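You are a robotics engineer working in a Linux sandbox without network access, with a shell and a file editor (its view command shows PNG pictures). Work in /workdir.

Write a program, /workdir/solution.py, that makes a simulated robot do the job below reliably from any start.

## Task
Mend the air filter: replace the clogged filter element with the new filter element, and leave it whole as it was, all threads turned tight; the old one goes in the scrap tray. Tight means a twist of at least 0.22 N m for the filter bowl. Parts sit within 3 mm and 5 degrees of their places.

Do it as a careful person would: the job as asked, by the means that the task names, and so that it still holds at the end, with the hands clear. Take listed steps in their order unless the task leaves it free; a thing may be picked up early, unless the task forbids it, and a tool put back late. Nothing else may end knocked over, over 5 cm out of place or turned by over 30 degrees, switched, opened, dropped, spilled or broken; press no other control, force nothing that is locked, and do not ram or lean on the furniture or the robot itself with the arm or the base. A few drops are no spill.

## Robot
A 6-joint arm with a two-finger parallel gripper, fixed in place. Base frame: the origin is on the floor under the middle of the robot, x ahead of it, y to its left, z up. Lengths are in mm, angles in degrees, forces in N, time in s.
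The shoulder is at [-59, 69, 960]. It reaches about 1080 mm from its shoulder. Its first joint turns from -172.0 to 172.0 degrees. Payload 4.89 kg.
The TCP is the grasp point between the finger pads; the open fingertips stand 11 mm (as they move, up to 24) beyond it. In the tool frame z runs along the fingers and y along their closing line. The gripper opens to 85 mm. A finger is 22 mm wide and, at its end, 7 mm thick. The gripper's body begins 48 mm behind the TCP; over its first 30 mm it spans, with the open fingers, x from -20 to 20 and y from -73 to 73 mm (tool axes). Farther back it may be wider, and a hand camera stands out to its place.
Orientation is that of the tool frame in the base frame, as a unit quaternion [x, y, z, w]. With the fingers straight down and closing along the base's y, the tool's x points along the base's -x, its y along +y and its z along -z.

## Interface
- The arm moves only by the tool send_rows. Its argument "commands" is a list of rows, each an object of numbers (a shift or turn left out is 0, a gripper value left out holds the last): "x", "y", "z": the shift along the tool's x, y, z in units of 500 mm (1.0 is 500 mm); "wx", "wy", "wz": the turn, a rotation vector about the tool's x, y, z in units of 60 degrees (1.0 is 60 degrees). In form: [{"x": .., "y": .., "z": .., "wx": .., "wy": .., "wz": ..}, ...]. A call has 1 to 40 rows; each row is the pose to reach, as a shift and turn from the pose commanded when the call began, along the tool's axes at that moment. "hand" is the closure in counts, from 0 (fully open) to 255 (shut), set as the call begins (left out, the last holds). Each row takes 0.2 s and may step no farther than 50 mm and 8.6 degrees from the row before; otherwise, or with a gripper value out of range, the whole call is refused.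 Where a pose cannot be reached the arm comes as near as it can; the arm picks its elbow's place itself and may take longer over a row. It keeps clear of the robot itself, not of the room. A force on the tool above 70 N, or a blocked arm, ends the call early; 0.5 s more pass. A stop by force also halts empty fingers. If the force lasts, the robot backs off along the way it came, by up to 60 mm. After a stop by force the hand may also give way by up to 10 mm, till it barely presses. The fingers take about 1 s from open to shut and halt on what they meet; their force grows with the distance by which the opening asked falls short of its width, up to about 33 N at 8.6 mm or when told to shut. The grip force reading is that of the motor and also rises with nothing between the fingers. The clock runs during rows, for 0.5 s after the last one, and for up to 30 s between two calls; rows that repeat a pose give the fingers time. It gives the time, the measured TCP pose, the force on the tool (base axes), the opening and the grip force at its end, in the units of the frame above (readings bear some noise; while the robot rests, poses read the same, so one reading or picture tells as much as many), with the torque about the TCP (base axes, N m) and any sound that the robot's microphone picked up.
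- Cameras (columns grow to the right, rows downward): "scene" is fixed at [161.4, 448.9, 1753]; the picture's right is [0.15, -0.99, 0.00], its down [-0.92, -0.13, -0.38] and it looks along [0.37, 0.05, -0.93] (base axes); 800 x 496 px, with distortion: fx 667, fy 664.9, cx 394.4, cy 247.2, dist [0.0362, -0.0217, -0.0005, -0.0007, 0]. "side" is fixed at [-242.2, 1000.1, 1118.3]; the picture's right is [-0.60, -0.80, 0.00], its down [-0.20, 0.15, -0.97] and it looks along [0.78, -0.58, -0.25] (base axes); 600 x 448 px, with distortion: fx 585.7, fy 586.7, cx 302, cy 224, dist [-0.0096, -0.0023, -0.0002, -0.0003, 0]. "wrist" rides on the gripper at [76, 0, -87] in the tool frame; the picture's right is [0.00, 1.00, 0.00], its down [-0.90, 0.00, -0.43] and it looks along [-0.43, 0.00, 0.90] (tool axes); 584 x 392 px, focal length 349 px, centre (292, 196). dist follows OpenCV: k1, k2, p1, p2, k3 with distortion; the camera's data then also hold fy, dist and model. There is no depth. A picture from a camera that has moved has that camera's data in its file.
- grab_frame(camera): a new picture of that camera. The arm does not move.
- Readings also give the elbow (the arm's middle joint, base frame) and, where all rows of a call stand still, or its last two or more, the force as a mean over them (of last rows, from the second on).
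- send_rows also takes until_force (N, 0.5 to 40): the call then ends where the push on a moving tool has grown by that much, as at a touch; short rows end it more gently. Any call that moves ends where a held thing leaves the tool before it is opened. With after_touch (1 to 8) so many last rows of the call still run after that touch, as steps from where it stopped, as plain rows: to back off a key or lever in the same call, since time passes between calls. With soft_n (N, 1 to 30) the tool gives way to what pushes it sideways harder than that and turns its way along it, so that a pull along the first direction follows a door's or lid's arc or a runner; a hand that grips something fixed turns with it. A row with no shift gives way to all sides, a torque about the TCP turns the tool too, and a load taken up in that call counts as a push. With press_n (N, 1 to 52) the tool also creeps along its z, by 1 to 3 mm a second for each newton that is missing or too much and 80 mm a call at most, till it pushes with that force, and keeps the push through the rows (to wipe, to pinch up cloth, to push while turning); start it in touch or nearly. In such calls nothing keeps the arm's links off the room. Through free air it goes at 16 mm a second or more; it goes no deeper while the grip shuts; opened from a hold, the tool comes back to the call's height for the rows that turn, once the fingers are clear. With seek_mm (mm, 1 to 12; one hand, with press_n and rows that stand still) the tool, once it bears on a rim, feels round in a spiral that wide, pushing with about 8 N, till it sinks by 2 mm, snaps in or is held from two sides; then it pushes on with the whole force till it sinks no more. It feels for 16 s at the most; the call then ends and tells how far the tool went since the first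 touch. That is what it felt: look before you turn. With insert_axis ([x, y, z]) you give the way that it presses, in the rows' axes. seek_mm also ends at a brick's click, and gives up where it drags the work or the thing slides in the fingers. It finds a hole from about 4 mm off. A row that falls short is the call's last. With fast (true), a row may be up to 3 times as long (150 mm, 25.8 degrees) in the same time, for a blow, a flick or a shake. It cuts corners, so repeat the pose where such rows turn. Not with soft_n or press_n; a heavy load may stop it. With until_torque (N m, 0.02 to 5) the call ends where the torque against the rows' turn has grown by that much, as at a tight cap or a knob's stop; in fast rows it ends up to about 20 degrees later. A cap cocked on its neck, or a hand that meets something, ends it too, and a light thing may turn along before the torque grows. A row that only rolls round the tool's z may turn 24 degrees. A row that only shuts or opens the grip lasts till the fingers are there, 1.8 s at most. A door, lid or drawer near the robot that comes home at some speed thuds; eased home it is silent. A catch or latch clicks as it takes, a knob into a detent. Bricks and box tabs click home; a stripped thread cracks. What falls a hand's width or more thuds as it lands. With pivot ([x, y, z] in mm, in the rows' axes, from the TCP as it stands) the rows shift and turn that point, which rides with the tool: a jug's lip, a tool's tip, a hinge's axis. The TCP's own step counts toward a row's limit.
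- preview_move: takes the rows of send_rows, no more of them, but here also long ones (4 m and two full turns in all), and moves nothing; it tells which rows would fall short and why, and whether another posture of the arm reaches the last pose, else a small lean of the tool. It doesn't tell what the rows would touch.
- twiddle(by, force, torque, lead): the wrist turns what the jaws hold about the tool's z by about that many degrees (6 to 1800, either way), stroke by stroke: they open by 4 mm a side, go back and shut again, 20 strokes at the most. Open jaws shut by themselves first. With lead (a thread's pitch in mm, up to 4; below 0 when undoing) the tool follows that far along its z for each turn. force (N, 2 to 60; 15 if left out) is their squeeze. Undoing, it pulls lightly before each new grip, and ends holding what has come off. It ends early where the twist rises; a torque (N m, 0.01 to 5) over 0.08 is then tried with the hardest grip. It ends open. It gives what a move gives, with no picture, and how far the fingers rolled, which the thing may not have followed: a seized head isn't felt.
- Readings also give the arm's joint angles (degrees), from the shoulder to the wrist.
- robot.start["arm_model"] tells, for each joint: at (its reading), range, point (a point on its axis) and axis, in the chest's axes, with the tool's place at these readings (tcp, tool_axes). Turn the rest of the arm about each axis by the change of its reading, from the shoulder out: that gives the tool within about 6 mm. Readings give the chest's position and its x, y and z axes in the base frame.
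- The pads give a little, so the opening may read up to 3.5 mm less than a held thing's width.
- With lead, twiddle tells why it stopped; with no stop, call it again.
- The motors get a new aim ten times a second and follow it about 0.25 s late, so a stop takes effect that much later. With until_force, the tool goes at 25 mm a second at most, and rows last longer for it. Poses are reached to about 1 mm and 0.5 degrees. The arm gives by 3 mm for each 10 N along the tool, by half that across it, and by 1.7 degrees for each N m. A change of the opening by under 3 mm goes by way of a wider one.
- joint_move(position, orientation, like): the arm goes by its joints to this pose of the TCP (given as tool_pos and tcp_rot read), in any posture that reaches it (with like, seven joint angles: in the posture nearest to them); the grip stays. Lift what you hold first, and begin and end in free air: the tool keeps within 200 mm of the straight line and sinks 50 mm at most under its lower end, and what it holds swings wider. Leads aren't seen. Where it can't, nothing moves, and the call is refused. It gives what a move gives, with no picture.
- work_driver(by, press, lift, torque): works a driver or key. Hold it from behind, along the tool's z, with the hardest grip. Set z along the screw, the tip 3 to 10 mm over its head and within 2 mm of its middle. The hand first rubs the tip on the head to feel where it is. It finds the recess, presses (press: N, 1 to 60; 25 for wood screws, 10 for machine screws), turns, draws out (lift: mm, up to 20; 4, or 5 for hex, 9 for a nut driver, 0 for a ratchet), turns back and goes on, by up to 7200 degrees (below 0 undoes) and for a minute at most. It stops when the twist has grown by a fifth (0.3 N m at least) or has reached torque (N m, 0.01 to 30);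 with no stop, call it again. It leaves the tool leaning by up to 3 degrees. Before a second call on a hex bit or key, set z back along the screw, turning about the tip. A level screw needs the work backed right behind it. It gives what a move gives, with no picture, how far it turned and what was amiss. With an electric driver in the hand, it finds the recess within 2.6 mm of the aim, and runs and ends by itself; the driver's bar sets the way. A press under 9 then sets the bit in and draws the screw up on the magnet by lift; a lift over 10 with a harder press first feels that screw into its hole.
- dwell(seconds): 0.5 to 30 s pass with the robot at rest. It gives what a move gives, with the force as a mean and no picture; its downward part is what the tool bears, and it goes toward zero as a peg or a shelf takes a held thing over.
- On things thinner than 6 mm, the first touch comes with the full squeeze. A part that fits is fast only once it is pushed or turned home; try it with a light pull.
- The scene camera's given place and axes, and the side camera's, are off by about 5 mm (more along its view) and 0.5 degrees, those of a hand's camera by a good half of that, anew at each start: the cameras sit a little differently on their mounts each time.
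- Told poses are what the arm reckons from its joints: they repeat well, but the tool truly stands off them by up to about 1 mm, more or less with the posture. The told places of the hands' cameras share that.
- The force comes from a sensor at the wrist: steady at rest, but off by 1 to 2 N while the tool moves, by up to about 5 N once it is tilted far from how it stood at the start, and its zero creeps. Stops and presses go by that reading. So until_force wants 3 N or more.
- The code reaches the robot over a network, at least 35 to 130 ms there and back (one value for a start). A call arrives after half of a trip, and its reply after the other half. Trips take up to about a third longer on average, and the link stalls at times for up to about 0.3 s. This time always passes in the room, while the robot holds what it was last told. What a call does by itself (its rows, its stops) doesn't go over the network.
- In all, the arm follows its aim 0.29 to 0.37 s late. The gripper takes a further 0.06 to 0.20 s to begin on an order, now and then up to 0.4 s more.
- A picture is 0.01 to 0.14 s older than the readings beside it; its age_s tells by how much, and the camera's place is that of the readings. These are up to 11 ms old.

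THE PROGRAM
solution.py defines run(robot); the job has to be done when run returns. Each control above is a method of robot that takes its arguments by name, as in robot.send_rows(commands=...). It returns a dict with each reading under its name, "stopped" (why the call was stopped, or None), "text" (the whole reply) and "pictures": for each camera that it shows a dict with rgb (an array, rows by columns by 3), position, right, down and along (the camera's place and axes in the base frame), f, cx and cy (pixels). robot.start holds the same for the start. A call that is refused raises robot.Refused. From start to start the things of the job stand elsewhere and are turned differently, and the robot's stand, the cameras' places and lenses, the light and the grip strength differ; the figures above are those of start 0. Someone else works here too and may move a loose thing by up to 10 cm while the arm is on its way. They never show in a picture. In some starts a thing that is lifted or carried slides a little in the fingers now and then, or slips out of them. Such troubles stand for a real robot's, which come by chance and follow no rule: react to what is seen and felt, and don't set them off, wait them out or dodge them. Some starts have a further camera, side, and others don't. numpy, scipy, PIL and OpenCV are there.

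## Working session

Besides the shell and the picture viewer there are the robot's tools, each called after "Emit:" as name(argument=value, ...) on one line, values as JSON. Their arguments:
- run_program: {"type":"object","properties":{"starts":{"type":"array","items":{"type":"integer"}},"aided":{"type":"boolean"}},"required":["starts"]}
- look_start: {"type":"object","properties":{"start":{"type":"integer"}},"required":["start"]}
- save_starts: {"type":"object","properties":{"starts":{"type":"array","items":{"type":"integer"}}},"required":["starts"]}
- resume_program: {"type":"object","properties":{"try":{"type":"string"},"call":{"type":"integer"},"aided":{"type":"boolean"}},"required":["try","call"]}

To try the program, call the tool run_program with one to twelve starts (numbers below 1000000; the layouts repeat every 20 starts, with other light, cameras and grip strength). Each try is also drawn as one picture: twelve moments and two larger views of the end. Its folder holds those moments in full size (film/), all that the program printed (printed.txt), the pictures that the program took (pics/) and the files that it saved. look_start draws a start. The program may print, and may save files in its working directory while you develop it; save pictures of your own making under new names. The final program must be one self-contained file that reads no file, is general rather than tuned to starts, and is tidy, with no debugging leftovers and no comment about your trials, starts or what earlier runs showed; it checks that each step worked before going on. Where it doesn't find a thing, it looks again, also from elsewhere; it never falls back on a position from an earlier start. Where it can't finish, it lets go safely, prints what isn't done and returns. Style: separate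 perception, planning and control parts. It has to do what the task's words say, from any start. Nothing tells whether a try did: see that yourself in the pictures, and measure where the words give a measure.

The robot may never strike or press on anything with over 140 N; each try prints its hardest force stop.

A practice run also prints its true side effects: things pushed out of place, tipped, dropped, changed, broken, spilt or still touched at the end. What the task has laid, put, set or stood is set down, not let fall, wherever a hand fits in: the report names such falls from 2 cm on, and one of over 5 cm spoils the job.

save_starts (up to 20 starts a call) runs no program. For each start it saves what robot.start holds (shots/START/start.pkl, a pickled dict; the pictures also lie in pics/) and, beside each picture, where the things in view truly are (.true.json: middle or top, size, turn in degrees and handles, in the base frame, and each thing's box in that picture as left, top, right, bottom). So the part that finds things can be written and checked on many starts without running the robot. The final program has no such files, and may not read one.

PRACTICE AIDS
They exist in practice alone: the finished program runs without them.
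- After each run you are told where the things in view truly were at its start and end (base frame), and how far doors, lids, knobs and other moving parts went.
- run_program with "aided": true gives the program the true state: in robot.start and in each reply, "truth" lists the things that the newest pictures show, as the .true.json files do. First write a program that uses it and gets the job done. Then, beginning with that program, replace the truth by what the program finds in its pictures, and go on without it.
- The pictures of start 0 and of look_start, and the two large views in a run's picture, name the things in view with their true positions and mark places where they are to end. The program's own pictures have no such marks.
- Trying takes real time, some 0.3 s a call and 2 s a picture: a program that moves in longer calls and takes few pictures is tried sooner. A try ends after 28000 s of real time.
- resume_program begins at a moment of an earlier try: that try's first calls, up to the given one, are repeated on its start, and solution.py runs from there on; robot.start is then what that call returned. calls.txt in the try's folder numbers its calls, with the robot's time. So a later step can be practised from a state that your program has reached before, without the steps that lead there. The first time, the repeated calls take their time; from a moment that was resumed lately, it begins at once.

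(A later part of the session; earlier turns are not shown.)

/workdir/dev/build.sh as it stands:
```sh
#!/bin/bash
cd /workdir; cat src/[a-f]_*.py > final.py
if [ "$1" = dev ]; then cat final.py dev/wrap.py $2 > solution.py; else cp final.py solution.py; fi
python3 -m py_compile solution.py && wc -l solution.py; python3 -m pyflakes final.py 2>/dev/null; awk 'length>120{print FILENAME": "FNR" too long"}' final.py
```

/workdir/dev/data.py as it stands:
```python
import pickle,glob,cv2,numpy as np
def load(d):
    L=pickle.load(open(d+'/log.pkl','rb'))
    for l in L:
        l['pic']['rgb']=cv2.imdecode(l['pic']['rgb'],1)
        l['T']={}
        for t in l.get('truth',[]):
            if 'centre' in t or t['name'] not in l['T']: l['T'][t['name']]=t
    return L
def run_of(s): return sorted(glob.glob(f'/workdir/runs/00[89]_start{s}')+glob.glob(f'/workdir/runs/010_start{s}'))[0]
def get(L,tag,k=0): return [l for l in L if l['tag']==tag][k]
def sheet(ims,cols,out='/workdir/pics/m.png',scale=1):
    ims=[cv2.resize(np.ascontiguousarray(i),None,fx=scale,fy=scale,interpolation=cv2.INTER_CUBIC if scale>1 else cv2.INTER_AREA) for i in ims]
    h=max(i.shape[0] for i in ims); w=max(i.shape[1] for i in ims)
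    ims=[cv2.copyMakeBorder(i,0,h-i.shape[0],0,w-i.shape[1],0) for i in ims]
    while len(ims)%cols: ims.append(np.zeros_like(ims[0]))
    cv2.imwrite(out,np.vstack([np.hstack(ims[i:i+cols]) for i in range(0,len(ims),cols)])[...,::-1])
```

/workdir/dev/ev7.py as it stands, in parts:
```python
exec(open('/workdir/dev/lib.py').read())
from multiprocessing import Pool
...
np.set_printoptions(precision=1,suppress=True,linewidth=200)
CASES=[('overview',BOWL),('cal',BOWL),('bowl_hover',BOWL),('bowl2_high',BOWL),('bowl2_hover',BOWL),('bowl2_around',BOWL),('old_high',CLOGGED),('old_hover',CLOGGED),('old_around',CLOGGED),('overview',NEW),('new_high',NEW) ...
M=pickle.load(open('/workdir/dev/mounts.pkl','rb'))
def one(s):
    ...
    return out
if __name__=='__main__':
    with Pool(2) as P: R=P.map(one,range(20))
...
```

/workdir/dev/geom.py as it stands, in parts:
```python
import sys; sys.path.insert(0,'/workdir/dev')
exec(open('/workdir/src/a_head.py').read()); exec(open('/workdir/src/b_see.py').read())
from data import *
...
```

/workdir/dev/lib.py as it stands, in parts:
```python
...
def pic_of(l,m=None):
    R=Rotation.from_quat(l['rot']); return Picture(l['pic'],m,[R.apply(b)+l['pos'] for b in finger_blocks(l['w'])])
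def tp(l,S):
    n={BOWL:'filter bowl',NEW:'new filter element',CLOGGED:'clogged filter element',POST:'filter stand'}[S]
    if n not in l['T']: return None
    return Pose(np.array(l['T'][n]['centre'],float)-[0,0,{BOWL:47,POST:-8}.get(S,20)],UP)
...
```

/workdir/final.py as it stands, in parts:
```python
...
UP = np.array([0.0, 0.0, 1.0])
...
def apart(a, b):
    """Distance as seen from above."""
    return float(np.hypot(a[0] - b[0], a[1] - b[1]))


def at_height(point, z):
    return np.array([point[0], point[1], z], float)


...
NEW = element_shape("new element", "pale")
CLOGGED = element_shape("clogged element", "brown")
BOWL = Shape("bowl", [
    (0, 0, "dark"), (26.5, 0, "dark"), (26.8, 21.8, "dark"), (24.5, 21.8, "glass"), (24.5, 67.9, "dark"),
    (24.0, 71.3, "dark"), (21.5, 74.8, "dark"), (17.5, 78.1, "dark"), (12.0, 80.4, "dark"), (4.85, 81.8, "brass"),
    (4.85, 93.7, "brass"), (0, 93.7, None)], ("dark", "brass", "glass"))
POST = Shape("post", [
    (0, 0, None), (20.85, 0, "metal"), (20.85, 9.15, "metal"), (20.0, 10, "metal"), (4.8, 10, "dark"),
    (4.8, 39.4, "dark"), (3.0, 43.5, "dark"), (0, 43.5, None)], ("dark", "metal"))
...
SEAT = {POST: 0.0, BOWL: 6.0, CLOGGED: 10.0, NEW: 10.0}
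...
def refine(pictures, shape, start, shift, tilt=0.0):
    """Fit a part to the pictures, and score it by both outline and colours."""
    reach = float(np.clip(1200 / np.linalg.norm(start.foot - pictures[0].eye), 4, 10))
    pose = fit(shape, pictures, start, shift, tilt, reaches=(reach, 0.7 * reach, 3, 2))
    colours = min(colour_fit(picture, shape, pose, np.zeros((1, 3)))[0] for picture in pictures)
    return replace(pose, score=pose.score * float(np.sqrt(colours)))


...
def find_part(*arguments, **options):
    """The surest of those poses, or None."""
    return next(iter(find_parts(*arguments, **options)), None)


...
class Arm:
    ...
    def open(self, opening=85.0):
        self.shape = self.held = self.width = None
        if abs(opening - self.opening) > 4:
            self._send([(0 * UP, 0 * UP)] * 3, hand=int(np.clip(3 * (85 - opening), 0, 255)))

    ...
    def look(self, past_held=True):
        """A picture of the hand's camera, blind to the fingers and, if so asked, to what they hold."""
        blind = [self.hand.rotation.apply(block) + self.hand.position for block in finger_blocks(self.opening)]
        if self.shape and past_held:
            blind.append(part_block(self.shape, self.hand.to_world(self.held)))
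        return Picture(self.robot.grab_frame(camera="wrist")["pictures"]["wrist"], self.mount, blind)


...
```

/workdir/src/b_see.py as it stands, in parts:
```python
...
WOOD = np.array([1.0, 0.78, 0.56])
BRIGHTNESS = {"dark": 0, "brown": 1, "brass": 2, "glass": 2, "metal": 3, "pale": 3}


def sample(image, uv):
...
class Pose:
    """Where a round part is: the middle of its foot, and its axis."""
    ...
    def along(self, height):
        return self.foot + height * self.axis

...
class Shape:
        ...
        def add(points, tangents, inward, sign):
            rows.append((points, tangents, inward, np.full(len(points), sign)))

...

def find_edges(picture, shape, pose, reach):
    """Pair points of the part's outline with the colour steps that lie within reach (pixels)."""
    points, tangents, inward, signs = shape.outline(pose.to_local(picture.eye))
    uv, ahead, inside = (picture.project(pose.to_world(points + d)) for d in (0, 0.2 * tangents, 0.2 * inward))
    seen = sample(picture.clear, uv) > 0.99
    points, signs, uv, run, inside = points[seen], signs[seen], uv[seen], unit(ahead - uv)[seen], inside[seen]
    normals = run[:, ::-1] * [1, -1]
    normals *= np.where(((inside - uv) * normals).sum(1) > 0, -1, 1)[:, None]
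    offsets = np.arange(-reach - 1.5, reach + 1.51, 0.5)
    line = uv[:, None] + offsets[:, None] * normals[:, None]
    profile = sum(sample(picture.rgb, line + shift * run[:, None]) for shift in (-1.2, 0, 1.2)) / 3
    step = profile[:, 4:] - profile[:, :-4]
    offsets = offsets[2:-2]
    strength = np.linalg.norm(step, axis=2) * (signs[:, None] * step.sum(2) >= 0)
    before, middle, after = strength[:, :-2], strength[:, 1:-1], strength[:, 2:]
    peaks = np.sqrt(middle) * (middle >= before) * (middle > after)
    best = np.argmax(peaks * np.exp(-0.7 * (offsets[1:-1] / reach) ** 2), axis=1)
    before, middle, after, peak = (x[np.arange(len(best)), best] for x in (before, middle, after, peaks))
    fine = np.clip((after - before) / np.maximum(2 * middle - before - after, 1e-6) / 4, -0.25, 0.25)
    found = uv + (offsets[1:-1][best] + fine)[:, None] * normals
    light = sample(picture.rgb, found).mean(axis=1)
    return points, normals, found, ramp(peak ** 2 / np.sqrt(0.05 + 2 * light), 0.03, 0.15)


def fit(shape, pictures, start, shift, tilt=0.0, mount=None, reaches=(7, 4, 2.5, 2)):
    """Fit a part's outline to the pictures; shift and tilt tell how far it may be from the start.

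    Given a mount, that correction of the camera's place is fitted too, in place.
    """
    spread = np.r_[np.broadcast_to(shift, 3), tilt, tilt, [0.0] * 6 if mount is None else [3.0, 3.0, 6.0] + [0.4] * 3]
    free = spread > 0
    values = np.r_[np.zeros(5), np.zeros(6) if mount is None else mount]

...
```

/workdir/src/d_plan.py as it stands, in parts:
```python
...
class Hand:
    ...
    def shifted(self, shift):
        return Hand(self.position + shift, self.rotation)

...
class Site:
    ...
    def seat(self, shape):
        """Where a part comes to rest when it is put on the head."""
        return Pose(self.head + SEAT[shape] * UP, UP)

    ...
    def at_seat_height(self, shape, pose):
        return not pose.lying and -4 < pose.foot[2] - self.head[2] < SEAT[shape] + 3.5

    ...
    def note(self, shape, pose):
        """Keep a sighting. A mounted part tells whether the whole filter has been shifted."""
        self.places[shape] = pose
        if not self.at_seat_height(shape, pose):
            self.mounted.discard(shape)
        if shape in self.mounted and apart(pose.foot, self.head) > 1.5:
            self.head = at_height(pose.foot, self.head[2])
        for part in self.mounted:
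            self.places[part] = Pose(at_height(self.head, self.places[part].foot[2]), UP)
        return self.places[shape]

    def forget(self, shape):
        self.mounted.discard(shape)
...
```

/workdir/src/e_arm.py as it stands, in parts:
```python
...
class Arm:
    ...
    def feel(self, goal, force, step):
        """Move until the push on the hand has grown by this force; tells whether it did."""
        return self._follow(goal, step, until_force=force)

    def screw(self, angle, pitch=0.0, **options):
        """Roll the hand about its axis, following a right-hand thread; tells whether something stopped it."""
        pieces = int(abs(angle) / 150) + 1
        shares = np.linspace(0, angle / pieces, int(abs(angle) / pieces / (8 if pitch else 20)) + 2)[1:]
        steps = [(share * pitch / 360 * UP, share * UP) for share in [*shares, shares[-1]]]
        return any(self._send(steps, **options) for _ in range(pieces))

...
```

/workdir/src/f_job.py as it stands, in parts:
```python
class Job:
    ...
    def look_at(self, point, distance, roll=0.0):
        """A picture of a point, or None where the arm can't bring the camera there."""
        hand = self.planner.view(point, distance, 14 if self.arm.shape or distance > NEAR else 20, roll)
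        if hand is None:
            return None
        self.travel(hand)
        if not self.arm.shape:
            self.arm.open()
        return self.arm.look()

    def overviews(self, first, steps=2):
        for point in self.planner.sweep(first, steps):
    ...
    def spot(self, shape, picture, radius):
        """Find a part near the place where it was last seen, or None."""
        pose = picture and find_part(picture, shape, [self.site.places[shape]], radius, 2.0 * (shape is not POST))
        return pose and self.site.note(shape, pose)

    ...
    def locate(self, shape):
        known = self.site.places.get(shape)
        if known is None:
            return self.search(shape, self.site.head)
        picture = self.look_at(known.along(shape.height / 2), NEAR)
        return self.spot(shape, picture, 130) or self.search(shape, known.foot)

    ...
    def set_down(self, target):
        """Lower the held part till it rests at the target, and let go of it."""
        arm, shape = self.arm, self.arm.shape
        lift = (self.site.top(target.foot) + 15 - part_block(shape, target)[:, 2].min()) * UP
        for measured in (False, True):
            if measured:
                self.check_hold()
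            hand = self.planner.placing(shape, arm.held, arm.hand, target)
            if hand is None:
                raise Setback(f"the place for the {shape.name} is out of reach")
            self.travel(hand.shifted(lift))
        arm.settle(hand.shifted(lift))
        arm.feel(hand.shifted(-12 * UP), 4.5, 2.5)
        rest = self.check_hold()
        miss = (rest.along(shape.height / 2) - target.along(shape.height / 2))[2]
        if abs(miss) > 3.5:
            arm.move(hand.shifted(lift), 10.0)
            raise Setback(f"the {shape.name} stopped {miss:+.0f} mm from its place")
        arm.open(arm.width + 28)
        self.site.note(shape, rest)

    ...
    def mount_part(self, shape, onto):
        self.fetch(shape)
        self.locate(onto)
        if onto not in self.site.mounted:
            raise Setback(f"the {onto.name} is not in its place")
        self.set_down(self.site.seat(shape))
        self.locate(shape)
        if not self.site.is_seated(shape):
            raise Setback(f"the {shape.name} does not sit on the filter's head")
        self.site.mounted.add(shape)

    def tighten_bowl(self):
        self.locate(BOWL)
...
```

```bash
cd /workdir && cat > dev/ev8.py <<'EOF'
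exec(open('/workdir/dev/lib.py').read())
from multiprocessing import Pool
cv2.setNumThreads(1)
np.set_printoptions(precision=1,suppress=True,linewidth=200)
CASES=[('overview',BOWL),('cal',BOWL),('bowl_hover',BOWL),('bowl2_high',BOWL),('bowl2_hover',BOWL),('bowl2_around',BOWL),('old_high',CLOGGED),('old_hover',CLOGGED),('old_around',CLOGGED),('overview',NEW),('new_high',NEW),('new_hover',NEW),('new_around',NEW),('new_done',NEW),('post',POST)]
M=pickle.load(open('/workdir/dev/mounts.pkl','rb'))
src=open('/workdir/src/b_see.py').read()
def setup(b):
    s=src[src.index('def find_edges'):src.index('def fit(')].replace('found = uv + (offsets[1:-1][best] + fine)[:, None] * normals',f'found = uv + (offsets[1:-1][best] + fine + {b} * signs)[:, None] * normals')
    exec(s,globals())
def one(a):
    s,b=a; setup(b)
    L=load(run_of(s)); out={}
    m=M[s].copy()
    cal=[l for l in L if l['tag']=='cal']; P=tp(cal[0],BOWL)
    fit(BOWL,[pic_of(l,m) for l in cal],P,(3,3,0),0.0,m,(3,2,2))
    for tag,S in CASES:
        l=get(L,tag,0 if tag=='cal' else -1); P=tp(l,S); pic=pic_of(l,m)
        if P is None: continue
        p=refine([pic],S,P,(3,3,2)); out[tag,S.name]=(np.linalg.norm(pic.eye-P.along(S.height)),p.foot[2]-P.foot[2],p.score,apart(p.foot,P.foot))
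    return out
if __name__=='__main__':
  for b in (0,0.25,0.5):
    print('bleed',b)
    with Pool(2) as P: R=P.map(one,[(s,b) for s in range(20)])
    for k in R[0]:
        A=np.array([r[k] for r in R if k in r]); print(' ',k,'dist %.0f dz mean %.1f sd %.1f range %.1f %.1f score %.2f xy %.1f max %.1f'%(A[:,0].mean(),A[:,1].mean(),A[:,1].std(),A[:,1].min(),A[:,1].max(),A[:,2].mean(),A[:,3].mean(),A[:,3].max()))
EOF
time python3 dev/ev8.py
```

```text
bleed 0
  ('overview', 'bowl') dist 319 dz mean -3.7 sd 0.6 range -5.1 -2.7 score 0.82 xy 2.1 max 3.5
  ('cal', 'bowl') dist 212 dz mean -1.9 sd 0.4 range -2.5 -1.3 score 0.82 xy 0.8 max 1.9
  ('bowl_hover', 'bowl') dist 147 dz mean 0.3 sd 0.2 range 0.1 0.7 score 0.73 xy 0.7 max 1.5
  ('bowl2_high', 'bowl') dist 203 dz mean -1.3 sd 0.3 range -1.9 -0.7 score 0.83 xy 0.8 max 1.6
  ('bowl2_hover', 'bowl') dist 146 dz mean -0.5 sd 0.2 range -1.0 -0.1 score 0.80 xy 0.8 max 1.6
  ('bowl2_around', 'bowl') dist 92 dz mean 0.4 sd 0.3 range -0.1 1.1 score 0.75 xy 0.8 max 1.8
  ('old_high', 'clogged element') dist 207 dz mean -1.3 sd 0.4 range -2.1 -0.5 score 0.56 xy 0.7 max 1.6
  ('old_hover', 'clogged element') dist 153 dz mean -0.2 sd 0.2 range -0.6 0.2 score 0.70 xy 0.6 max 1.1
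  ('old_around', 'clogged element') dist 109 dz mean 0.4 sd 0.2 range 0.0 0.6 score 0.74 xy 0.8 max 1.3
  ('overview', 'new element') dist 499 dz mean -1.1 sd 0.9 range -2.7 0.9 score 0.74 xy 2.8 max 4.8
  ('new_high', 'new element') dist 250 dz mean -0.4 sd 0.5 range -1.7 0.4 score 0.60 xy 0.8 max 1.7
  ('new_hover', 'new element') dist 164 dz mean 0.2 sd 0.2 range -0.2 0.9 score 0.71 xy 0.6 max 1.3
  ('new_around', 'new element') dist 119 dz mean 0.5 sd 0.2 range 0.0 0.8 score 0.75 xy 0.8 max 1.6
  ('new_done', 'new element') dist 159 dz mean -0.1 sd 0.2 range -0.5 0.2 score 0.72 xy 0.7 max 1.4
  ('post', 'post') dist 163 dz mean -0.0 sd 0.5 range -1.2 0.8 score 0.91 xy 0.6 max 1.4
bleed 0.25
  ('overview', 'bowl') dist 318 dz mean -2.9 sd 0.5 range -4.2 -2.1 score 0.81 xy 1.3 max 2.5
  ('cal', 'bowl') dist 211 dz mean -1.3 sd 0.3 range -1.9 -0.8 score 0.82 xy 0.7 max 1.6
  ('bowl_hover', 'bowl') dist 146 dz mean 0.1 sd 0.2 range -0.3 0.4 score 0.73 xy 0.7 max 1.5
  ('bowl2_high', 'bowl') dist 203 dz mean -0.8 sd 0.3 range -1.5 -0.4 score 0.84 xy 0.8 max 1.4
  ('bowl2_hover', 'bowl') dist 146 dz mean -0.5 sd 0.2 range -0.9 -0.1 score 0.80 xy 0.8 max 1.7
  ('bowl2_around', 'bowl') dist 91 dz mean 0.1 sd 0.3 range -0.5 0.7 score 0.75 xy 0.8 max 1.5
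  ('old_high', 'clogged element') dist 206 dz mean -0.5 sd 0.4 range -1.4 0.1 score 0.54 xy 0.7 max 1.3
  ('old_hover', 'clogged element') dist 152 dz mean 0.0 sd 0.2 range -0.3 0.4 score 0.69 xy 0.6 max 1.1
  ('old_around', 'clogged element') dist 108 dz mean 0.2 sd 0.2 range -0.3 0.4 score 0.74 xy 0.7 max 1.1
  ('overview', 'new element') dist 498 dz mean -1.1 sd 0.6 range -2.1 -0.1 score 0.70 xy 1.8 max 4.2
  ('new_high', 'new element') dist 249 dz mean 0.4 sd 0.8 range -1.5 1.7 score 0.58 xy 0.7 max 1.5
  ('new_hover', 'new element') dist 163 dz mean 0.2 sd 0.3 range -0.2 1.0 score 0.70 xy 0.5 max 1.2
  ('new_around', 'new element') dist 118 dz mean 0.3 sd 0.2 range -0.3 0.7 score 0.75 xy 0.6 max 1.4
  ('new_done', 'new element') dist 159 dz mean -0.2 sd 0.2 range -0.7 0.2 score 0.70 xy 0.7 max 1.4
  ('post', 'post') dist 162 dz mean 0.5 sd 0.4 range -0.4 1.1 score 0.89 xy 0.7 max 1.2
bleed 0.5
  ('overview', 'bowl') dist 317 dz mean -2.0 sd 0.4 range -3.0 -1.2 score 0.79 xy 1.1 max 2.1
  ('cal', 'bowl') dist 211 dz mean -1.0 sd 0.3 range -1.6 -0.6 score 0.82 xy 0.7 max 1.4
  ('bowl_hover', 'bowl') dist 145 dz mean -0.0 sd 0.3 range -0.6 0.4 score 0.73 xy 0.7 max 1.4
  ('bowl2_high', 'bowl') dist 202 dz mean -0.6 sd 0.3 range -1.0 -0.1 score 0.83 xy 0.8 max 1.4
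  ('bowl2_hover', 'bowl') dist 145 dz mean -0.8 sd 0.2 range -1.1 -0.3 score 0.78 xy 0.9 max 1.8
  ('bowl2_around', 'bowl') dist 90 dz mean -0.3 sd 0.3 range -1.1 0.5 score 0.70 xy 1.0 max 1.9
  ('old_high', 'clogged element') dist 205 dz mean 0.4 sd 0.5 range -0.4 1.3 score 0.52 xy 0.9 max 1.6
  ('old_hover', 'clogged element') dist 151 dz mean 0.2 sd 0.2 range -0.2 0.6 score 0.67 xy 0.6 max 1.1
  ('old_around', 'clogged element') dist 107 dz mean -0.1 sd 0.2 range -0.9 0.1 score 0.73 xy 0.7 max 1.2
  ('overview', 'new element') dist 497 dz mean -0.5 sd 0.5 range -1.3 0.3 score 0.65 xy 2.4 max 6.4
  ('new_high', 'new element') dist 249 dz mean 1.6 sd 0.9 range -0.5 3.2 score 0.54 xy 1.0 max 1.8
  ('new_hover', 'new element') dist 163 dz mean 0.1 sd 0.3 range -0.4 1.0 score 0.67 xy 0.5 max 1.2
  ('new_around', 'new element') dist 117 dz mean -0.1 sd 0.3 range -1.1 0.5 score 0.73 xy 0.7 max 1.6
  ('new_done', 'new element') dist 158 dz mean -0.4 sd 0.3 range -1.1 0.0 score 0.66 xy 0.7 max 1.5
  ('post', 'post') dist 161 dz mean 0.3 sd 0.9 range -1.6 1.9 score 0.85 xy 0.7 max 1.2
real	0m42.312s
user	1m15.251s
sys	0m4.133s
```

```bash
cd /workdir && python3 - <<'EOF'
import re
def sub(f,a,b):
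    s=open(f).read(); assert s.count(a)==1,(f,a,s.count(a)); open(f,'w').write(s.replace(a,b))
sub('src/b_see.py','''BRIGHTNESS = {"dark": 0, "brown": 1, "brass": 2, "glass": 2, "metal": 3, "pale": 3}
''','''BRIGHTNESS = {"dark": 0, "brown": 1, "brass": 2, "glass": 2, "metal": 3, "pale": 3}
BLEED = 0.25  # pixels by which blur moves an edge towards its dark side
''')
sub('src/b_see.py','(offsets[1:-1][best] + fine)[:, None]','(offsets[1:-1][best] + fine + BLEED * signs)[:, None]')
sub('src/d_plan.py','-4 < pose.foot[2] - self.head[2] < SEAT[shape] + 3.5','-10 < pose.foot[2] - self.head[2] < SEAT[shape] + 3.5')
sub('src/d_plan.py','''        for part in self.mounted:
            self.places[part] = Pose(at_height(self.head, self.places[part].foot[2]), UP)
        return self.places[shape]
''','''        for part in self.mounted:
            rise = np.clip(self.places[part].foot[2] - self.head[2], 0, SEAT[BOWL]) if part is BOWL else SEAT[part]
            self.places[part] = Pose(self.head + rise * UP, UP)
        return self.places[shape]
''')
sub('src/f_job.py','''        pose = picture and find_part(picture, shape, [self.site.places[shape]], radius, 2.0 * (shape is not POST))
''','''        rise = 0.0 if shape is not BOWL and shape in self.site.mounted else 2.0
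        pose = picture and find_part(picture, shape, [self.site.places[shape]], radius, rise)
''')
sub('src/f_job.py','''        self.site.mounted.add(shape)
''','''        self.site.mounted.add(shape)
        self.site.note(shape, self.site.seat(shape))
''')
sub('src/f_job.py','''        self.arm.open()
        self.tight = home and self.locate(BOWL).foot[2] < self.site.head[2] + 3
''','''        self.arm.open()
        bowl = self.spot(BOWL, self.arm.look(), 15) or self.locate(BOWL)
        self.tight = home and BOWL in self.site.mounted and bowl.foot[2] < self.site.head[2] + 2.5
''')
EOF
dev/build.sh dev
```

```text
1384 solution.py
```

Emit:
run_program(starts=[20,21,22,23,24,26,27,28,29,30], aided=true)

```text
start 20: the program ran to its end; ended at 396 s after 211 calls; force stops 0; side effects: none; picture: runs/012_start20/film.png
truly, at the start (base frame, mm): new filter element middle [622.0, 714.0, 764.0], turned -21.0 degrees; filter bowl middle [540.0, 555.0, 847.0], turned -90.0 degrees; clogged filter element middle [540.0, 555.0, 830.0], turned -90.0 degrees; scrap tray top [465.0, 720.0, 744.0], turned -90.0 degrees; filter stand middle [540.0, 555.0, 792.0], turned -90.0 degrees
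truly, at the end (base frame, mm): new filter element middle [540.0, 555.0, 830.0], turned -27.0 degrees; filter bowl middle [540.0, 555.0, 847.0], turned 179.0 degrees; clogged filter element middle [466.0, 721.0, 764.0], turned -78.0 degrees; scrap tray top [465.0, 720.0, 744.0], turned -90.0 degrees; scrap tray middle [465.0, 720.0, 750.0], turned -90.0 degrees; spares tray middle [592.0, 728.0, 750.0], turned -91.0 degrees; filter stand middle [540.0, 555.0, 792.0], turned -90.0 degrees; folded blue t-shirt middle [564.0, 981.0, 769.0], turned -89.0 degrees; folded blue t-shirt middle [581.0, 986.0, 749.0], turned -91.0 degrees
The bowl is tight at 0.37 N m.
The air filter is mended.

start 21: the program ran to its end; ended at 406 s after 213 calls; force stops 0; side effects: none; picture: runs/012_start21/film.png
truly, at the start (base frame, mm): new filter element middle [524.0, 676.0, 764.0], turned 151.0 degrees; filter bowl middle [440.0, 505.0, 847.0], turned -90.0 degrees; clogged filter element middle [440.0, 505.0, 830.0], turned -90.0 degrees; scrap tray top [365.0, 670.0, 744.0], turned -90.0 degrees; camera lens middle [744.0, 80.0, 789.0], turned -90.0 degrees; red filter middle [596.0, 80.0, 753.0], turned -90.0 degrees; extension tube middle [670.0, 80.0, 756.0], turned -90.0 degrees; optics holder middle [670.0, 80.0, 745.0], turned -90.0 degrees; camera body middle [580.0, -35.0, 766.0], turned -90.0 degrees; lock ring middle [720.0, -35.0, 746.0], turned -90.0 degrees
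truly, at the end (base frame, mm): new filter element middle [440.0, 505.0, 830.0], turned 146.0 degrees; filter bowl middle [440.0, 505.0, 847.0], turned 178.0 degrees; clogged filter element middle [365.0, 667.0, 764.0], turned -76.0 degrees; scrap tray top [365.0, 670.0, 744.0], turned -90.0 degrees; scrap tray middle [365.0, 670.0, 750.0], turned -90.0 degrees; filter stand middle [440.0, 505.0, 792.0], turned -90.0 degrees; spares tray middle [556.0, 664.0, 750.0], turned -79.0 degrees; folded blue t-shirt middle [463.0, 931.0, 769.0], turned -89.0 degrees; folded blue t-shirt middle [480.0, 936.0, 749.0], turned -91.0 degrees
The bowl is tight at 0.36 N m.
The air filter is mended.

start 22: the program ran to its end; ended at 421 s after 210 calls; force stops 0; side effects: none; picture: runs/012_start22/film.png
truly, at the start (base frame, mm): new filter element middle [589.0, 615.0, 764.0], turned 170.0 degrees; filter bowl middle [490.0, 505.0, 847.0], turned -90.0 degrees; clogged filter element middle [490.0, 505.0, 830.0], turned -90.0 degrees; scrap tray top [415.0, 670.0, 744.0], turned -90.0 degrees
truly, at the end (base frame, mm): new filter element middle [490.0, 505.0, 830.0], turned 169.0 degrees; filter bowl middle [490.0, 505.0, 847.0], turned -179.0 degrees; clogged filter element middle [416.0, 670.0, 764.0], turned -76.0 degrees; scrap tray top [415.0, 670.0, 744.0], turned -90.0 degrees; scrap tray middle [415.0, 670.0, 750.0], turned -90.0 degrees; filter stand middle [490.0, 505.0, 792.0], turned -90.0 degrees; spares tray middle [572.0, 653.0, 750.0], turned -93.0 degrees; folded blue t-shirt middle [514.0, 931.0, 769.0], turned -89.0 degrees; folded blue t-shirt middle [531.0, 936.0, 749.0], turned -91.0 degrees
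The bowl is tight at 0.35 N m.
The air filter is mended.

start 23: the program ran to its end; ended at 425 s after 212 calls; force stops 0; side effects: none; picture: runs/012_start23/film.png
truly, at the start (base frame, mm): new filter element middle [543.0, 622.0, 764.0], turned 96.0 degrees; filter bowl middle [390.0, 505.0, 847.0], turned -90.0 degrees; clogged filter element middle [390.0, 505.0, 830.0], turned -90.0 degrees; scrap tray top [315.0, 670.0, 744.0], turned -90.0 degrees; filter stand middle [390.0, 505.0, 792.0], turned -90.0 degrees; scrap tray middle [315.0, 670.0, 750.0], turned -90.0 degrees
truly, at the end (base frame, mm): new filter element middle [390.0, 505.0, 830.0], turned 97.0 degrees; filter bowl middle [390.0, 505.0, 847.0], turned -176.0 degrees; clogged filter element middle [315.0, 670.0, 764.0], turned -76.0 degrees; scrap tray top [315.0, 670.0, 744.0], turned -90.0 degrees; scrap tray middle [315.0, 670.0, 750.0], turned -90.0 degrees; filter stand middle [390.0, 505.0, 792.0], turned -90.0 degrees; spares tray middle [513.0, 580.0, 750.0], turned -89.0 degrees; folded blue t-shirt middle [414.0, 931.0, 769.0], turned -89.0 degrees; folded blue t-shirt middle [431.0, 936.0, 749.0], turned -91.0 degrees
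The bowl is tight at 0.38 N m.
The air filter is mended.

start 24: the program ran to its end; ended at 429 s after 238 calls; force stops 0; side effects: none; picture: runs/012_start24/film.png
truly, at the start (base frame, mm): new filter element middle [459.0, 656.0, 764.0], turned -53.0 degrees; filter bowl middle [390.0, 505.0, 847.0], turned -90.0 degrees; clogged filter element middle [390.0, 505.0, 830.0], turned -90.0 degrees; scrap tray top [315.0, 670.0, 744.0], turned -90.0 degrees; scrap tray middle [315.0, 670.0, 750.0], turned -90.0 degrees; filter stand middle [390.0, 505.0, 792.0], turned -90.0 degrees
truly, at the end (base frame, mm): new filter element middle [391.0, 505.0, 830.0], turned -58.0 degrees; filter bowl middle [390.0, 505.0, 847.0], turned -171.0 degrees; clogged filter element middle [316.0, 668.0, 764.0], turned -75.0 degrees; scrap tray top [315.0, 670.0, 744.0], turned -90.0 degrees; scrap tray middle [315.0, 670.0, 750.0], turned -90.0 degrees; filter stand middle [390.0, 505.0, 792.0], turned -90.0 degrees; spares tray middle [473.0, 672.0, 750.0], turned -82.0 degrees; folded blue t-shirt middle [414.0, 931.0, 769.0], turned -89.0 degrees; folded blue t-shirt middle [431.0, 936.0, 749.0], turned -91.0 degrees
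Setback: the new element stopped +22 mm from its place.
Setback: the new element stopped +29 mm from its place.
The bowl is tight at 0.37 N m.
The air filter is mended.

start 26: the program ran to its end; ended at 416 s after 219 calls; force stops 0; side effects: none; picture: runs/012_start26/film.png
truly, at the start (base frame, mm): new filter element middle [639.0, 626.0, 764.0], turned 81.0 degrees; filter bowl middle [540.0, 505.0, 847.0], turned -90.0 degrees; clogged filter element middle [540.0, 505.0, 830.0], turned -90.0 degrees; scrap tray top [465.0, 670.0, 744.0], turned -90.0 degrees
truly, at the end (base frame, mm): new filter element middle [540.0, 505.0, 830.0], turned 83.0 degrees; filter bowl middle [540.0, 505.0, 847.0], turned 178.0 degrees; clogged filter element middle [465.0, 671.0, 764.0], turned -77.0 degrees; scrap tray top [465.0, 670.0, 744.0], turned -90.0 degrees; scrap tray middle [465.0, 670.0, 750.0], turned -90.0 degrees; filter stand middle [540.0, 505.0, 792.0], turned -90.0 degrees; spares tray middle [629.0, 668.0, 750.0], turned -92.0 degrees; folded blue t-shirt middle [564.0, 931.0, 769.0], turned -89.0 degrees; folded blue t-shirt middle [581.0, 936.0, 749.0], turned -91.0 degrees
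The bowl is tight at 0.39 N m.
The air filter is mended.

start 27: the program ran to its end; ended at 420 s after 216 calls; force stops 0; side effects: none; picture: runs/012_start27/film.png
truly, at the start (base frame, mm): new filter element middle [475.0, 579.0, 764.0], turned -37.0 degrees; filter bowl middle [440.0, 405.0, 847.0], turned -90.0 degrees; clogged filter element middle [440.0, 405.0, 830.0], turned -90.0 degrees; scrap tray top [365.0, 570.0, 744.0], turned -90.0 degrees; filter stand middle [440.0, 405.0, 792.0], turned -90.0 degrees; spares tray middle [502.0, 571.0, 750.0], turned -93.0 degrees; scrap tray middle [365.0, 570.0, 750.0], turned -90.0 degrees; leaflet middle [727.0, 279.0, 873.0], turned -83.0 degrees
truly, at the end (base frame, mm): new filter element middle [440.0, 405.0, 830.0], turned -46.0 degrees; filter bowl middle [440.0, 405.0, 847.0], turned 175.0 degrees; clogged filter element middle [364.0, 570.0, 764.0], turned -73.0 degrees; scrap tray top [365.0, 570.0, 744.0], turned -90.0 degrees; scrap tray middle [365.0, 570.0, 750.0], turned -90.0 degrees; spares tray middle [502.0, 571.0, 750.0], turned -93.0 degrees; filter stand middle [440.0, 405.0, 792.0], turned -90.0 degrees; folded blue t-shirt middle [464.0, 831.0, 769.0], turned -89.0 degrees; folded blue t-shirt middle [481.0, 836.0, 749.0], turned -91.0 degrees
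The bowl is tight at 0.37 N m.
The air filter is mended.

start 28: the program ran to its end; ended at 420 s after 214 calls; force stops 0; side effects: none; picture: runs/012_start28/film.png
truly, at the start (base frame, mm): new filter element middle [601.0, 638.0, 764.0], turned 152.0 degrees; filter bowl middle [540.0, 455.0, 847.0], turned -90.0 degrees; clogged filter element middle [540.0, 455.0, 830.0], turned -90.0 degrees; scrap tray top [465.0, 620.0, 744.0], turned -90.0 degrees; red filter middle [696.0, 30.0, 753.0], turned -90.0 degrees; camera body middle [680.0, -85.0, 766.0], turned -90.0 degrees; extension tube middle [770.0, 30.0, 756.0], turned -90.0 degrees
truly, at the end (base frame, mm): new filter element middle [540.0, 455.0, 830.0], turned 140.0 degrees; filter bowl middle [540.0, 455.0, 847.0], turned 173.0 degrees; clogged filter element middle [466.0, 620.0, 764.0], turned -76.0 degrees; scrap tray top [465.0, 620.0, 744.0], turned -90.0 degrees; scrap tray middle [465.0, 620.0, 750.0], turned -90.0 degrees; filter stand middle [540.0, 455.0, 792.0], turned -90.0 degrees; spares tray middle [634.0, 625.0, 750.0], turned -86.0 degrees; folded blue t-shirt middle [563.0, 881.0, 769.0], turned -89.0 degrees; folded blue t-shirt middle [580.0, 886.0, 749.0], turned -91.0 degrees
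The bowl is tight at 0.41 N m.
The air filter is mended.

start 29: the program ran to its end; ended at 402 s after 211 calls; force stops 0; side effects: none; picture: runs/012_start29/film.png
truly, at the start (base frame, mm): new filter element middle [504.0, 716.0, 764.0], turned -23.0 degrees; filter bowl middle [440.0, 505.0, 847.0], turned -90.0 degrees; clogged filter element middle [440.0, 505.0, 830.0], turned -90.0 degrees; scrap tray top [365.0, 670.0, 744.0], turned -90.0 degrees; red filter middle [596.0, 80.0, 753.0], turned -90.0 degrees; extension tube middle [670.0, 80.0, 756.0], turned -90.0 degrees; optics holder middle [670.0, 80.0, 745.0], turned -90.0 degrees; camera lens middle [744.0, 80.0, 789.0], turned -90.0 degrees; camera body middle [580.0, -35.0, 766.0], turned -90.0 degrees; leaflet middle [712.0, 411.0, 873.0], turned -102.0 degrees; lock ring middle [720.0, -35.0, 746.0], turned -90.0 degrees; filter stand middle [440.0, 505.0, 792.0], turned -90.0 degrees
truly, at the end (base frame, mm): new filter element middle [440.0, 505.0, 830.0], turned -32.0 degrees; filter bowl middle [440.0, 505.0, 847.0], turned -177.0 degrees; clogged filter element middle [365.0, 671.0, 764.0], turned -77.0 degrees; scrap tray top [365.0, 670.0, 744.0], turned -90.0 degrees; scrap tray middle [365.0, 670.0, 750.0], turned -90.0 degrees; spares tray middle [490.0, 675.0, 750.0], turned -95.0 degrees; filter stand middle [440.0, 505.0, 792.0], turned -90.0 degrees; folded blue t-shirt middle [464.0, 931.0, 769.0], turned -89.0 degrees; folded blue t-shirt middle [481.0, 936.0, 749.0], turned -91.0 degrees
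The bowl is tight at 0.35 N m.
The air filter is mended.

start 30: the program ran to its end; ended at 400 s after 208 calls; force stops 0; side effects: none; picture: runs/012_start30/film.png
truly, at the start (base frame, mm): new filter element middle [497.0, 636.0, 764.0], turned -7.0 degrees; filter bowl middle [440.0, 505.0, 847.0], turned -90.0 degrees; clogged filter element middle [440.0, 505.0, 830.0], turned -90.0 degrees; scrap tray top [365.0, 670.0, 744.0], turned -90.0 degrees
truly, at the end (base frame, mm): new filter element middle [440.0, 505.0, 830.0], turned -11.0 degrees; filter bowl middle [440.0, 505.0, 847.0], turned 168.0 degrees; clogged filter element middle [365.0, 671.0, 764.0], turned -76.0 degrees; scrap tray top [365.0, 670.0, 744.0], turned -90.0 degrees; scrap tray middle [365.0, 670.0, 750.0], turned -90.0 degrees; spares tray middle [505.0, 665.0, 750.0], turned -80.0 degrees; filter stand middle [440.0, 505.0, 792.0], turned -90.0 degrees; folded blue t-shirt middle [464.0, 931.0, 769.0], turned -89.0 degrees; folded blue t-shirt middle [481.0, 936.0, 749.0], turned -91.0 degrees
The bowl is tight at 0.36 N m.
The air filter is mended.
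```

```bash
cd /workdir && awk '/Next: fit the new/{p=1} /Next: put the bowl back/{p=0} p' runs/012_start24/trace.txt | cut -c1-260; grep -h "calibrate\| mount " runs/012_start*/trace.txt
```

```text
## Next: fit the new element.
213 mount_part/fetch/locate/look_at/travel/move n=6 p=[457.2, 653.2, 892.0] j6=-0.4 F=[-0.6, -0.2, 1.0] Tz=-0.02 w=85.3 
PIC 23 mount_part/fetch/locate/look_at/look {'newt': ([459.0, 656.0, 764.0], 0), 'filb': ([546.0, 473.0, 787.0], 0), 'clo ': ([316.0, 668.0, 764.0], 0)}
    find_parts new element: foot [457.3 656.  742.6] tilt 0.0 score 0.68 err [-1.7  0.  -1.4] 0.7s
216 mount_part/fetch/take/enclose/travel/feel n=6 p=[456.1, 656.6, 845.5] j6=0.4 F=[-0.6, 0.6, 1.7] Tz=0.0 w=85.3 
218 mount_part/fetch/take/enclose/open n=3 p=[456.1, 656.6, 845.5] j6=0.4 F=[-0.3, -0.2, 1.4] Tz=0.0 w=61.9 
PIC 24 mount_part/fetch/take/enclose/look {'newt': ([459.0, 656.0, 764.0], 0), 'filb': ([546.0, 473.0, 787.0], 0), 'clo ': ([316.0, 668.0, 764.0], 0)}
    find_parts new element: foot [457.1 655.9 742.7] tilt 0.0 score 0.73 err [-1.9 -0.1 -1.3] 0.5s
220 mount_part/fetch/take/enclose/settle/move n=2 p=[457.4, 655.7, 846.4] j6=-0.3 F=[-0.7, 0.0, 0.3] Tz=0.0 w=61.9 
221 mount_part/fetch/take/enclose/settle/move n=2 p=[457.5, 655.6, 845.4] j6=0.3 F=[-1.0, 0.3, -0.2] Tz=0.0 w=61.9 
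224 mount_part/fetch/take/enclose/feel n=9 p=[457.3, 656.0, 785.8] j6=0.3 F=[-0.2, -0.1, 0.9] Tz=0.0 w=61.9 
PIC 25 mount_part/fetch/take/enclose/look {'newt': ([459.0, 656.0, 764.0], 0), 'filb': ([546.0, 473.0, 787.0], 0), 'clo ': ([316.0, 668.0, 764.0], 0)}
    find_parts new element: foot [456.9 655.8 742.6] tilt 0.0 score 0.80 err [-2.1 -0.2 -1.4] 0.1s
227 mount_part/fetch/take/close n=5 p=[457.3, 656.0, 786.0] j6=0.0 F=[-0.6, 0.1, 0.7] Tz=-0.02 w=29.2 
229 mount_part/fetch/take/pull/feel n=7 p=[456.9, 656.0, 793.6] j6=0.0 F=[-0.6, 0.3, -0.2] Tz=-0.02 w=29.2 
231 mount_part/locate/look_at/travel/move n=5 p=[456.6, 655.7, 904.1] j6=0.0 F=[-0.3, 0.6, 0.5] Tz=-0.01 w=29.2 
232 mount_part/locate/look_at/travel/move n=6 p=[404.3, 519.2, 956.0] j6=-0.3 F=[-0.1, 0.3, 0.9] Tz=-0.02 w=29.2 
PIC 26 mount_part/locate/look_at/look {'newt': ([405.0, 520.0, 934.0], 0), 'filb': ([546.0, 473.0, 787.0], 0), 'clo ': ([316.0, 668.0, 764.0], 0)}
    find_parts post: foot [388.5 504.8 798.7] tilt 0.0 score 0.91 err  0.4s
234 mount_part/set_down/travel/move n=3 p=[389.3, 505.5, 903.2] j6=-0.1 F=[0.0, -0.4, 1.2] Tz=0.03 w=29.2 
235 mount_part/set_down/travel/feel n=2 p=[389.4, 505.7, 901.3] j6=-0.1 F=[-0.7, 0.4, 0.5] Tz=0.0 w=29.2 
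PIC 27 mount_part/set_down/check_hold/look {'newt': ([391.0, 506.0, 879.0], 0), 'filb': ([546.0, 473.0, 787.0], 0), 'clo ': ([316.0, 668.0, 764.0], 0)}
    find_held new element: foot [389.2 505.3 858. ] tilt 0.3 score 0.81 err [-1.8 -0.6 -1. ] 0.5s
237 mount_part/set_down/settle/move n=2 p=[388.7, 504.3, 900.2] j6=-0.3 F=[-0.1, 0.1, 0.9] Tz=-0.02 w=29.2 
238 mount_part/set_down/settle/move n=2 p=[389.5, 505.5, 900.1] j6=-0.1 F=[-0.5, -0.3, 0.1] Tz=-0.02 w=29.2 
241 mount_part/set_down/feel n=26 p=[388.7, 505.3, 874.4] j6=-0.2 F=[-1.1, -0.7, -0.2] Tz=-0.01 w=29.2 ['stopped in row 13: the force on the tool changed by as much as was ask']
PIC 28 mount_part/set_down/check_hold/look {'newt': ([390.0, 505.0, 852.0], 0), 'filb': ([546.0, 473.0, 787.0], 0), 'clo ': ([316.0, 668.0, 764.0], 0)}
    find_held new element: foot [388.7 505.3 830.8] tilt 0.2 score 0.86 err [-1.3  0.2 -1.2] 0.5s
243 mount_part/set_down/move n=4 p=[390.0, 505.7, 900.2] j6=-0.2 F=[0.1, -0.2, 0.3] Tz=-0.01 w=29.2 
## Setback: the new element stopped +22 mm from its place.
## Next: fit the new element.
244 mount_part/locate/look_at/travel/move n=2 p=[389.8, 505.6, 903.4] j6=-0.2 F=[0.1, -0.2, 0.3] Tz=-0.02 w=29.2 
246 mount_part/locate/look_at/travel/move n=3 p=[403.9, 519.7, 957.0] j6=-0.1 F=[-0.9, -0.4, 0.5] Tz=-0.02 w=29.2 
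PIC 29 mount_part/locate/look_at/look {'newt': ([405.0, 520.0, 934.0], 0), 'filb': ([546.0, 473.0, 787.0], 0), 'clo ': ([316.0, 668.0, 764.0], 0)}
    find_parts post: foot [388.6 504.8 798.7] tilt 0.0 score 0.91 err  0.5s
248 mount_part/set_down/travel/move n=3 p=[389.0, 505.5, 903.1] j6=-0.2 F=[-0.7, -0.2, 1.3] Tz=0.01 w=29.2 
249 mount_part/set_down/travel/feel n=2 p=[389.1, 504.4, 901.3] j6=-0.2 F=[0.0, -0.2, 1.1] Tz=0.01 w=29.2 
PIC 30 mount_part/set_down/check_hold/look {'newt': ([390.0, 505.0, 879.0], 0), 'filb': ([546.0, 473.0, 787.0], 0), 'clo ': ([316.0, 668.0, 764.0], 0)}
    find_held new element: foot [389.2 504.4 857.9] tilt 0.3 score 0.79 err [-0.9 -0.7 -1.1] 0.5s
250 mount_part/set_down/settle/move n=2 p=[388.9, 505.7, 900.1] j6=0.0 F=[-0.7, 0.5, 1.1] Tz=-0.01 w=29.2 
251 mount_part/set_down/settle/move n=2 p=[389.9, 505.9, 901.4] j6=-0.2 F=[-1.1, -0.7, 0.3] Tz=-0.02 w=29.2 
254 mount_part/set_down/feel n=26 p=[389.0, 505.1, 881.2] j6=-0.2 F=[-0.3, -0.5, 0.3] Tz=-0.04 w=29.2 ['stopped in row 10: the force on the tool changed by as much as was ask']
PIC 31 mount_part/set_down/check_hold/look {'newt': ([390.0, 505.0, 859.0], 0), 'filb': ([546.0, 473.0, 787.0], 0), 'clo ': ([316.0, 668.0, 764.0], 0)}
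    find_held new element: foot [389.  505.2 837.9] tilt 0.3 score 0.85 err [-1.1  0.2 -1.1] 0.5s
256 mount_part/set_down/move n=3 p=[389.9, 505.2, 900.9] j6=-0.2 F=[-0.1, -0.3, 0.1] Tz=-0.01 w=29.2 
## Setback: the new element stopped +29 mm from its place.
## Next: fit the new element.
257 mount_part/locate/look_at/travel/move n=2 p=[389.9, 505.1, 902.7] j6=-0.2 F=[0.1, 0.3, 0.1] Tz=-0.03 w=29.2 
258 mount_part/locate/look_at/travel/move n=3 p=[403.5, 519.5, 957.2] j6=0.0 F=[-0.2, 0.1, 0.8] Tz=-0.04 w=29.2 
PIC 32 mount_part/locate/look_at/look {'newt': ([404.0, 520.0, 935.0], 0), 'filb': ([546.0, 473.0, 787.0], 0), 'clo ': ([316.0, 668.0, 764.0], 0)}
    find_parts post: foot [388.5 504.6 798.7] tilt 0.0 score 0.86 err  0.5s
260 mount_part/set_down/travel/move n=3 p=[388.8, 505.6, 903.4] j6=-0.1 F=[-0.4, -0.3, 0.3] Tz=-0.02 w=29.2 
261 mount_part/set_down/travel/feel n=2 p=[390.1, 504.8, 900.3] j6=-0.3 F=[-0.5, 0.2, 1.0] Tz=0.0 w=29.2 
PIC 33 mount_part/set_down/check_hold/look {'newt': ([391.0, 505.0, 878.0], 0), 'filb': ([546.0, 473.0, 787.0], 0), 'clo ': ([316.0, 668.0, 764.0], 0)}
    find_held new element: foot [389.9 504.9 856.8] tilt 0.1 score 0.80 err [-1.1 -0.2 -1.2] 0.5s
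263 mount_part/set_down/settle/move n=2 p=[388.9, 505.6, 901.2] j6=-0.1 F=[-0.6, -0.2, 0.2] Tz=-0.01 w=29.2 
264 mount_part/set_down/settle/move n=2 p=[389.0, 504.5, 901.0] j6=-0.2 F=[-0.1, 0.5, -0.1] Tz=-0.01 w=29.2 
269 mount_part/set_down/feel n=26 p=[389.3, 504.9, 852.5] j6=-0.2 F=[-0.9, -0.4, 1.4] Tz=-0.02 w=29.2 ['stopped in row 22: the force on the tool changed by as much as was ask']
PIC 34 mount_part/set_down/check_hold/look {'newt': ([390.0, 505.0, 830.0], 0), 'filb': ([546.0, 473.0, 787.0], 0), 'clo ': ([316.0, 668.0, 764.0], 0)}
    find_held new element: foot [389.2 504.8 809. ] tilt 0.0 score 0.86 err [-0.8 -0.2 -1. ] 0.5s
271 mount_part/set_down/open n=3 p=[389.3, 504.9, 852.5] j6=-0.2 F=[-0.1, -0.1, 0.6] Tz=-0.01 w=57.1 
274 mount_part/locate/look_at/travel/move n=7 p=[387.5, 503.7, 957.7] j6=-0.2 F=[-0.4, 0.7, 0.1] Tz=-0.01 w=57.1 
275 mount_part/locate/look_at/open n=3 p=[387.5, 503.8, 957.7] j6=0.0 F=[-0.2, 0.4, 0.6] Tz=-0.02 w=85.3 
PIC 35 mount_part/locate/look_at/look {'newt': ([390.0, 505.0, 830.0], 0), 'filb': ([546.0, 473.0, 787.0], 0), 'clo ': ([316.0, 668.0, 764.0], 0)}
    find_parts new element: foot [389.6 505.3 807.5] tilt 0.0 score 0.58 err [-0.4  0.3 -2.5] 0.8s
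    mount [-1.36, -1.6, -6.11, 0.05, 0.28, -0.53]
    calibrate bowl: foot [540.7 554.5 798.8] tilt 0.0 score 0.82 err [ 0.7 -0.5 -1.4] 0.7s
    mount [-2.2, -1.88, -3.35, -0.01, 0.13, -0.18]
    calibrate bowl: foot [439.9 505.4 800.1] tilt 0.0 score 0.80 err [-0.1  0.4 -0. ] 0.7s
    mount [3.85, 0.72, -4.64, -0.25, -0.0, 0.13]
    calibrate bowl: foot [490.7 504.6 800.2] tilt 0.0 score 0.83 err [ 0.7 -0.4  0. ] 0.7s
    mount [-0.38, -1.61, 1.61, 0.15, -0.12, 0.42]
    calibrate bowl: foot [389.9 505.  800.2] tilt 0.0 score 0.82 err [-0.1  0.   0.1] 0.7s
    mount [1.48, -0.31, 0.55, -0.15, -0.07, 0.26]
    calibrate bowl: foot [389.1 505.1 798.7] tilt 0.0 score 0.83 err [-0.9  0.1 -1.4] 0.7s
    mount [1.7, -5.6, -2.32, -0.16, 0.42, -0.2]
    calibrate bowl: foot [539.6 505.  799.3] tilt 0.0 score 0.77 err [-0.4  0.  -0.8] 0.8s
    mount [-1.38, 3.09, 7.27, 0.36, 0.19, 0.08]
    calibrate bowl: foot [439.9 405.2 800.7] tilt 0.0 score 0.81 err [-0.1  0.2  0.6] 0.7s
    mount [0.56, 0.74, -4.16, 0.2, 0.3, 0.25]
    calibrate bowl: foot [539.5 456.3 800.7] tilt 0.0 score 0.80 err [-0.5  1.3  0.5] 0.7s
    mount [0.31, -0.55, -4.04, -0.2, -0.14, 0.28]
    calibrate bowl: foot [439.9 504.8 799.6] tilt 0.0 score 0.80 err [-0.1 -0.2 -0.5] 0.7s
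    mount [2.0, 0.01, -1.06, -0.13, 0.07, -0.15]
    calibrate bowl: foot [439.6 504.5 799.5] tilt 0.0 score 0.83 err [-0.4 -0.5 -0.6] 0.7s
```

```bash
cd /workdir && python3 - <<'EOF'
def sub(f,a,b):
    s=open(f).read(); assert s.count(a)==1,(f,a,s.count(a)); open(f,'w').write(s.replace(a,b))
sub('src/e_arm.py','''    def screw(self, angle''','''    def lower(self, goal):
        """Lower the held part till it rests, at about this pose of the hand. A rub on the way does not end that."""
        for force in (4.5, 8, 8, 8, 8):
            height = self.hand.position[2]
            self.feel(goal.shifted(-12 * UP), force, 2.5)
            if not goal.position[2] + 2 < self.hand.position[2] < height - 1:
                break

    def screw(self, angle''')
sub('src/f_job.py','''        arm.feel(hand.shifted(-12 * UP), 4.5, 2.5)
''','''        arm.lower(hand)
''')
EOF
cat > dev/drop.py <<'EOF'

def FAULT(job, P):
    import os
    shape = {'N': NEW, 'C': CLOGGED, 'B': BOWL}[SCEN[0]]
    state = dict(n=0, done=False)
    plain = P.send_rows
    def send_rows(**k):
        w = '/'.join(f.name for f in traceback.extract_stack())
        if not state['done'] and job.arm.shape is shape and SCEN[1] in w and 'travel' in w:
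            state['n'] += 1
            if state['n'] == SCEN[2]:
                state['done'] = True
                rows = k['commands']; half = rows[:max(1, int(len(rows) * SCEN[3]))]
                P.r.send_rows(**dict(k, commands=half))
                P.r.send_rows(commands=[{'x': 0}] * 4, hand=0)
                P.w('## DROPPED')
                return plain(commands=[{'x': 0}] * 4, hand=255)
        return plain(**k)
    P.send_rows = send_rows
EOF
cat > dev/scen.sh <<'EOF'
#!/bin/bash
cd /workdir; (echo "SCEN = $1"; cat dev/drop.py) > /tmp/extra.py; dev/build.sh dev /tmp/extra.py
EOF
chmod +x dev/scen.sh; dev/scen.sh "('N','mount_part',2,0.4)"
cat > dev/tr.sh <<'EOF'
#!/bin/bash
# compact trace from the first line that matches $2
awk -v pat="${2:-.}" '$0~pat{p=1} p' /workdir/runs/$1/trace.txt | grep -vE "^[0-9]+ " | sed -E "s/^(PIC [0-9]+ [^ ]*) .*/\1/" | cut -c1-${3:-150}
EOF
chmod +x dev/tr.sh
```

```text
1412 solution.py
```

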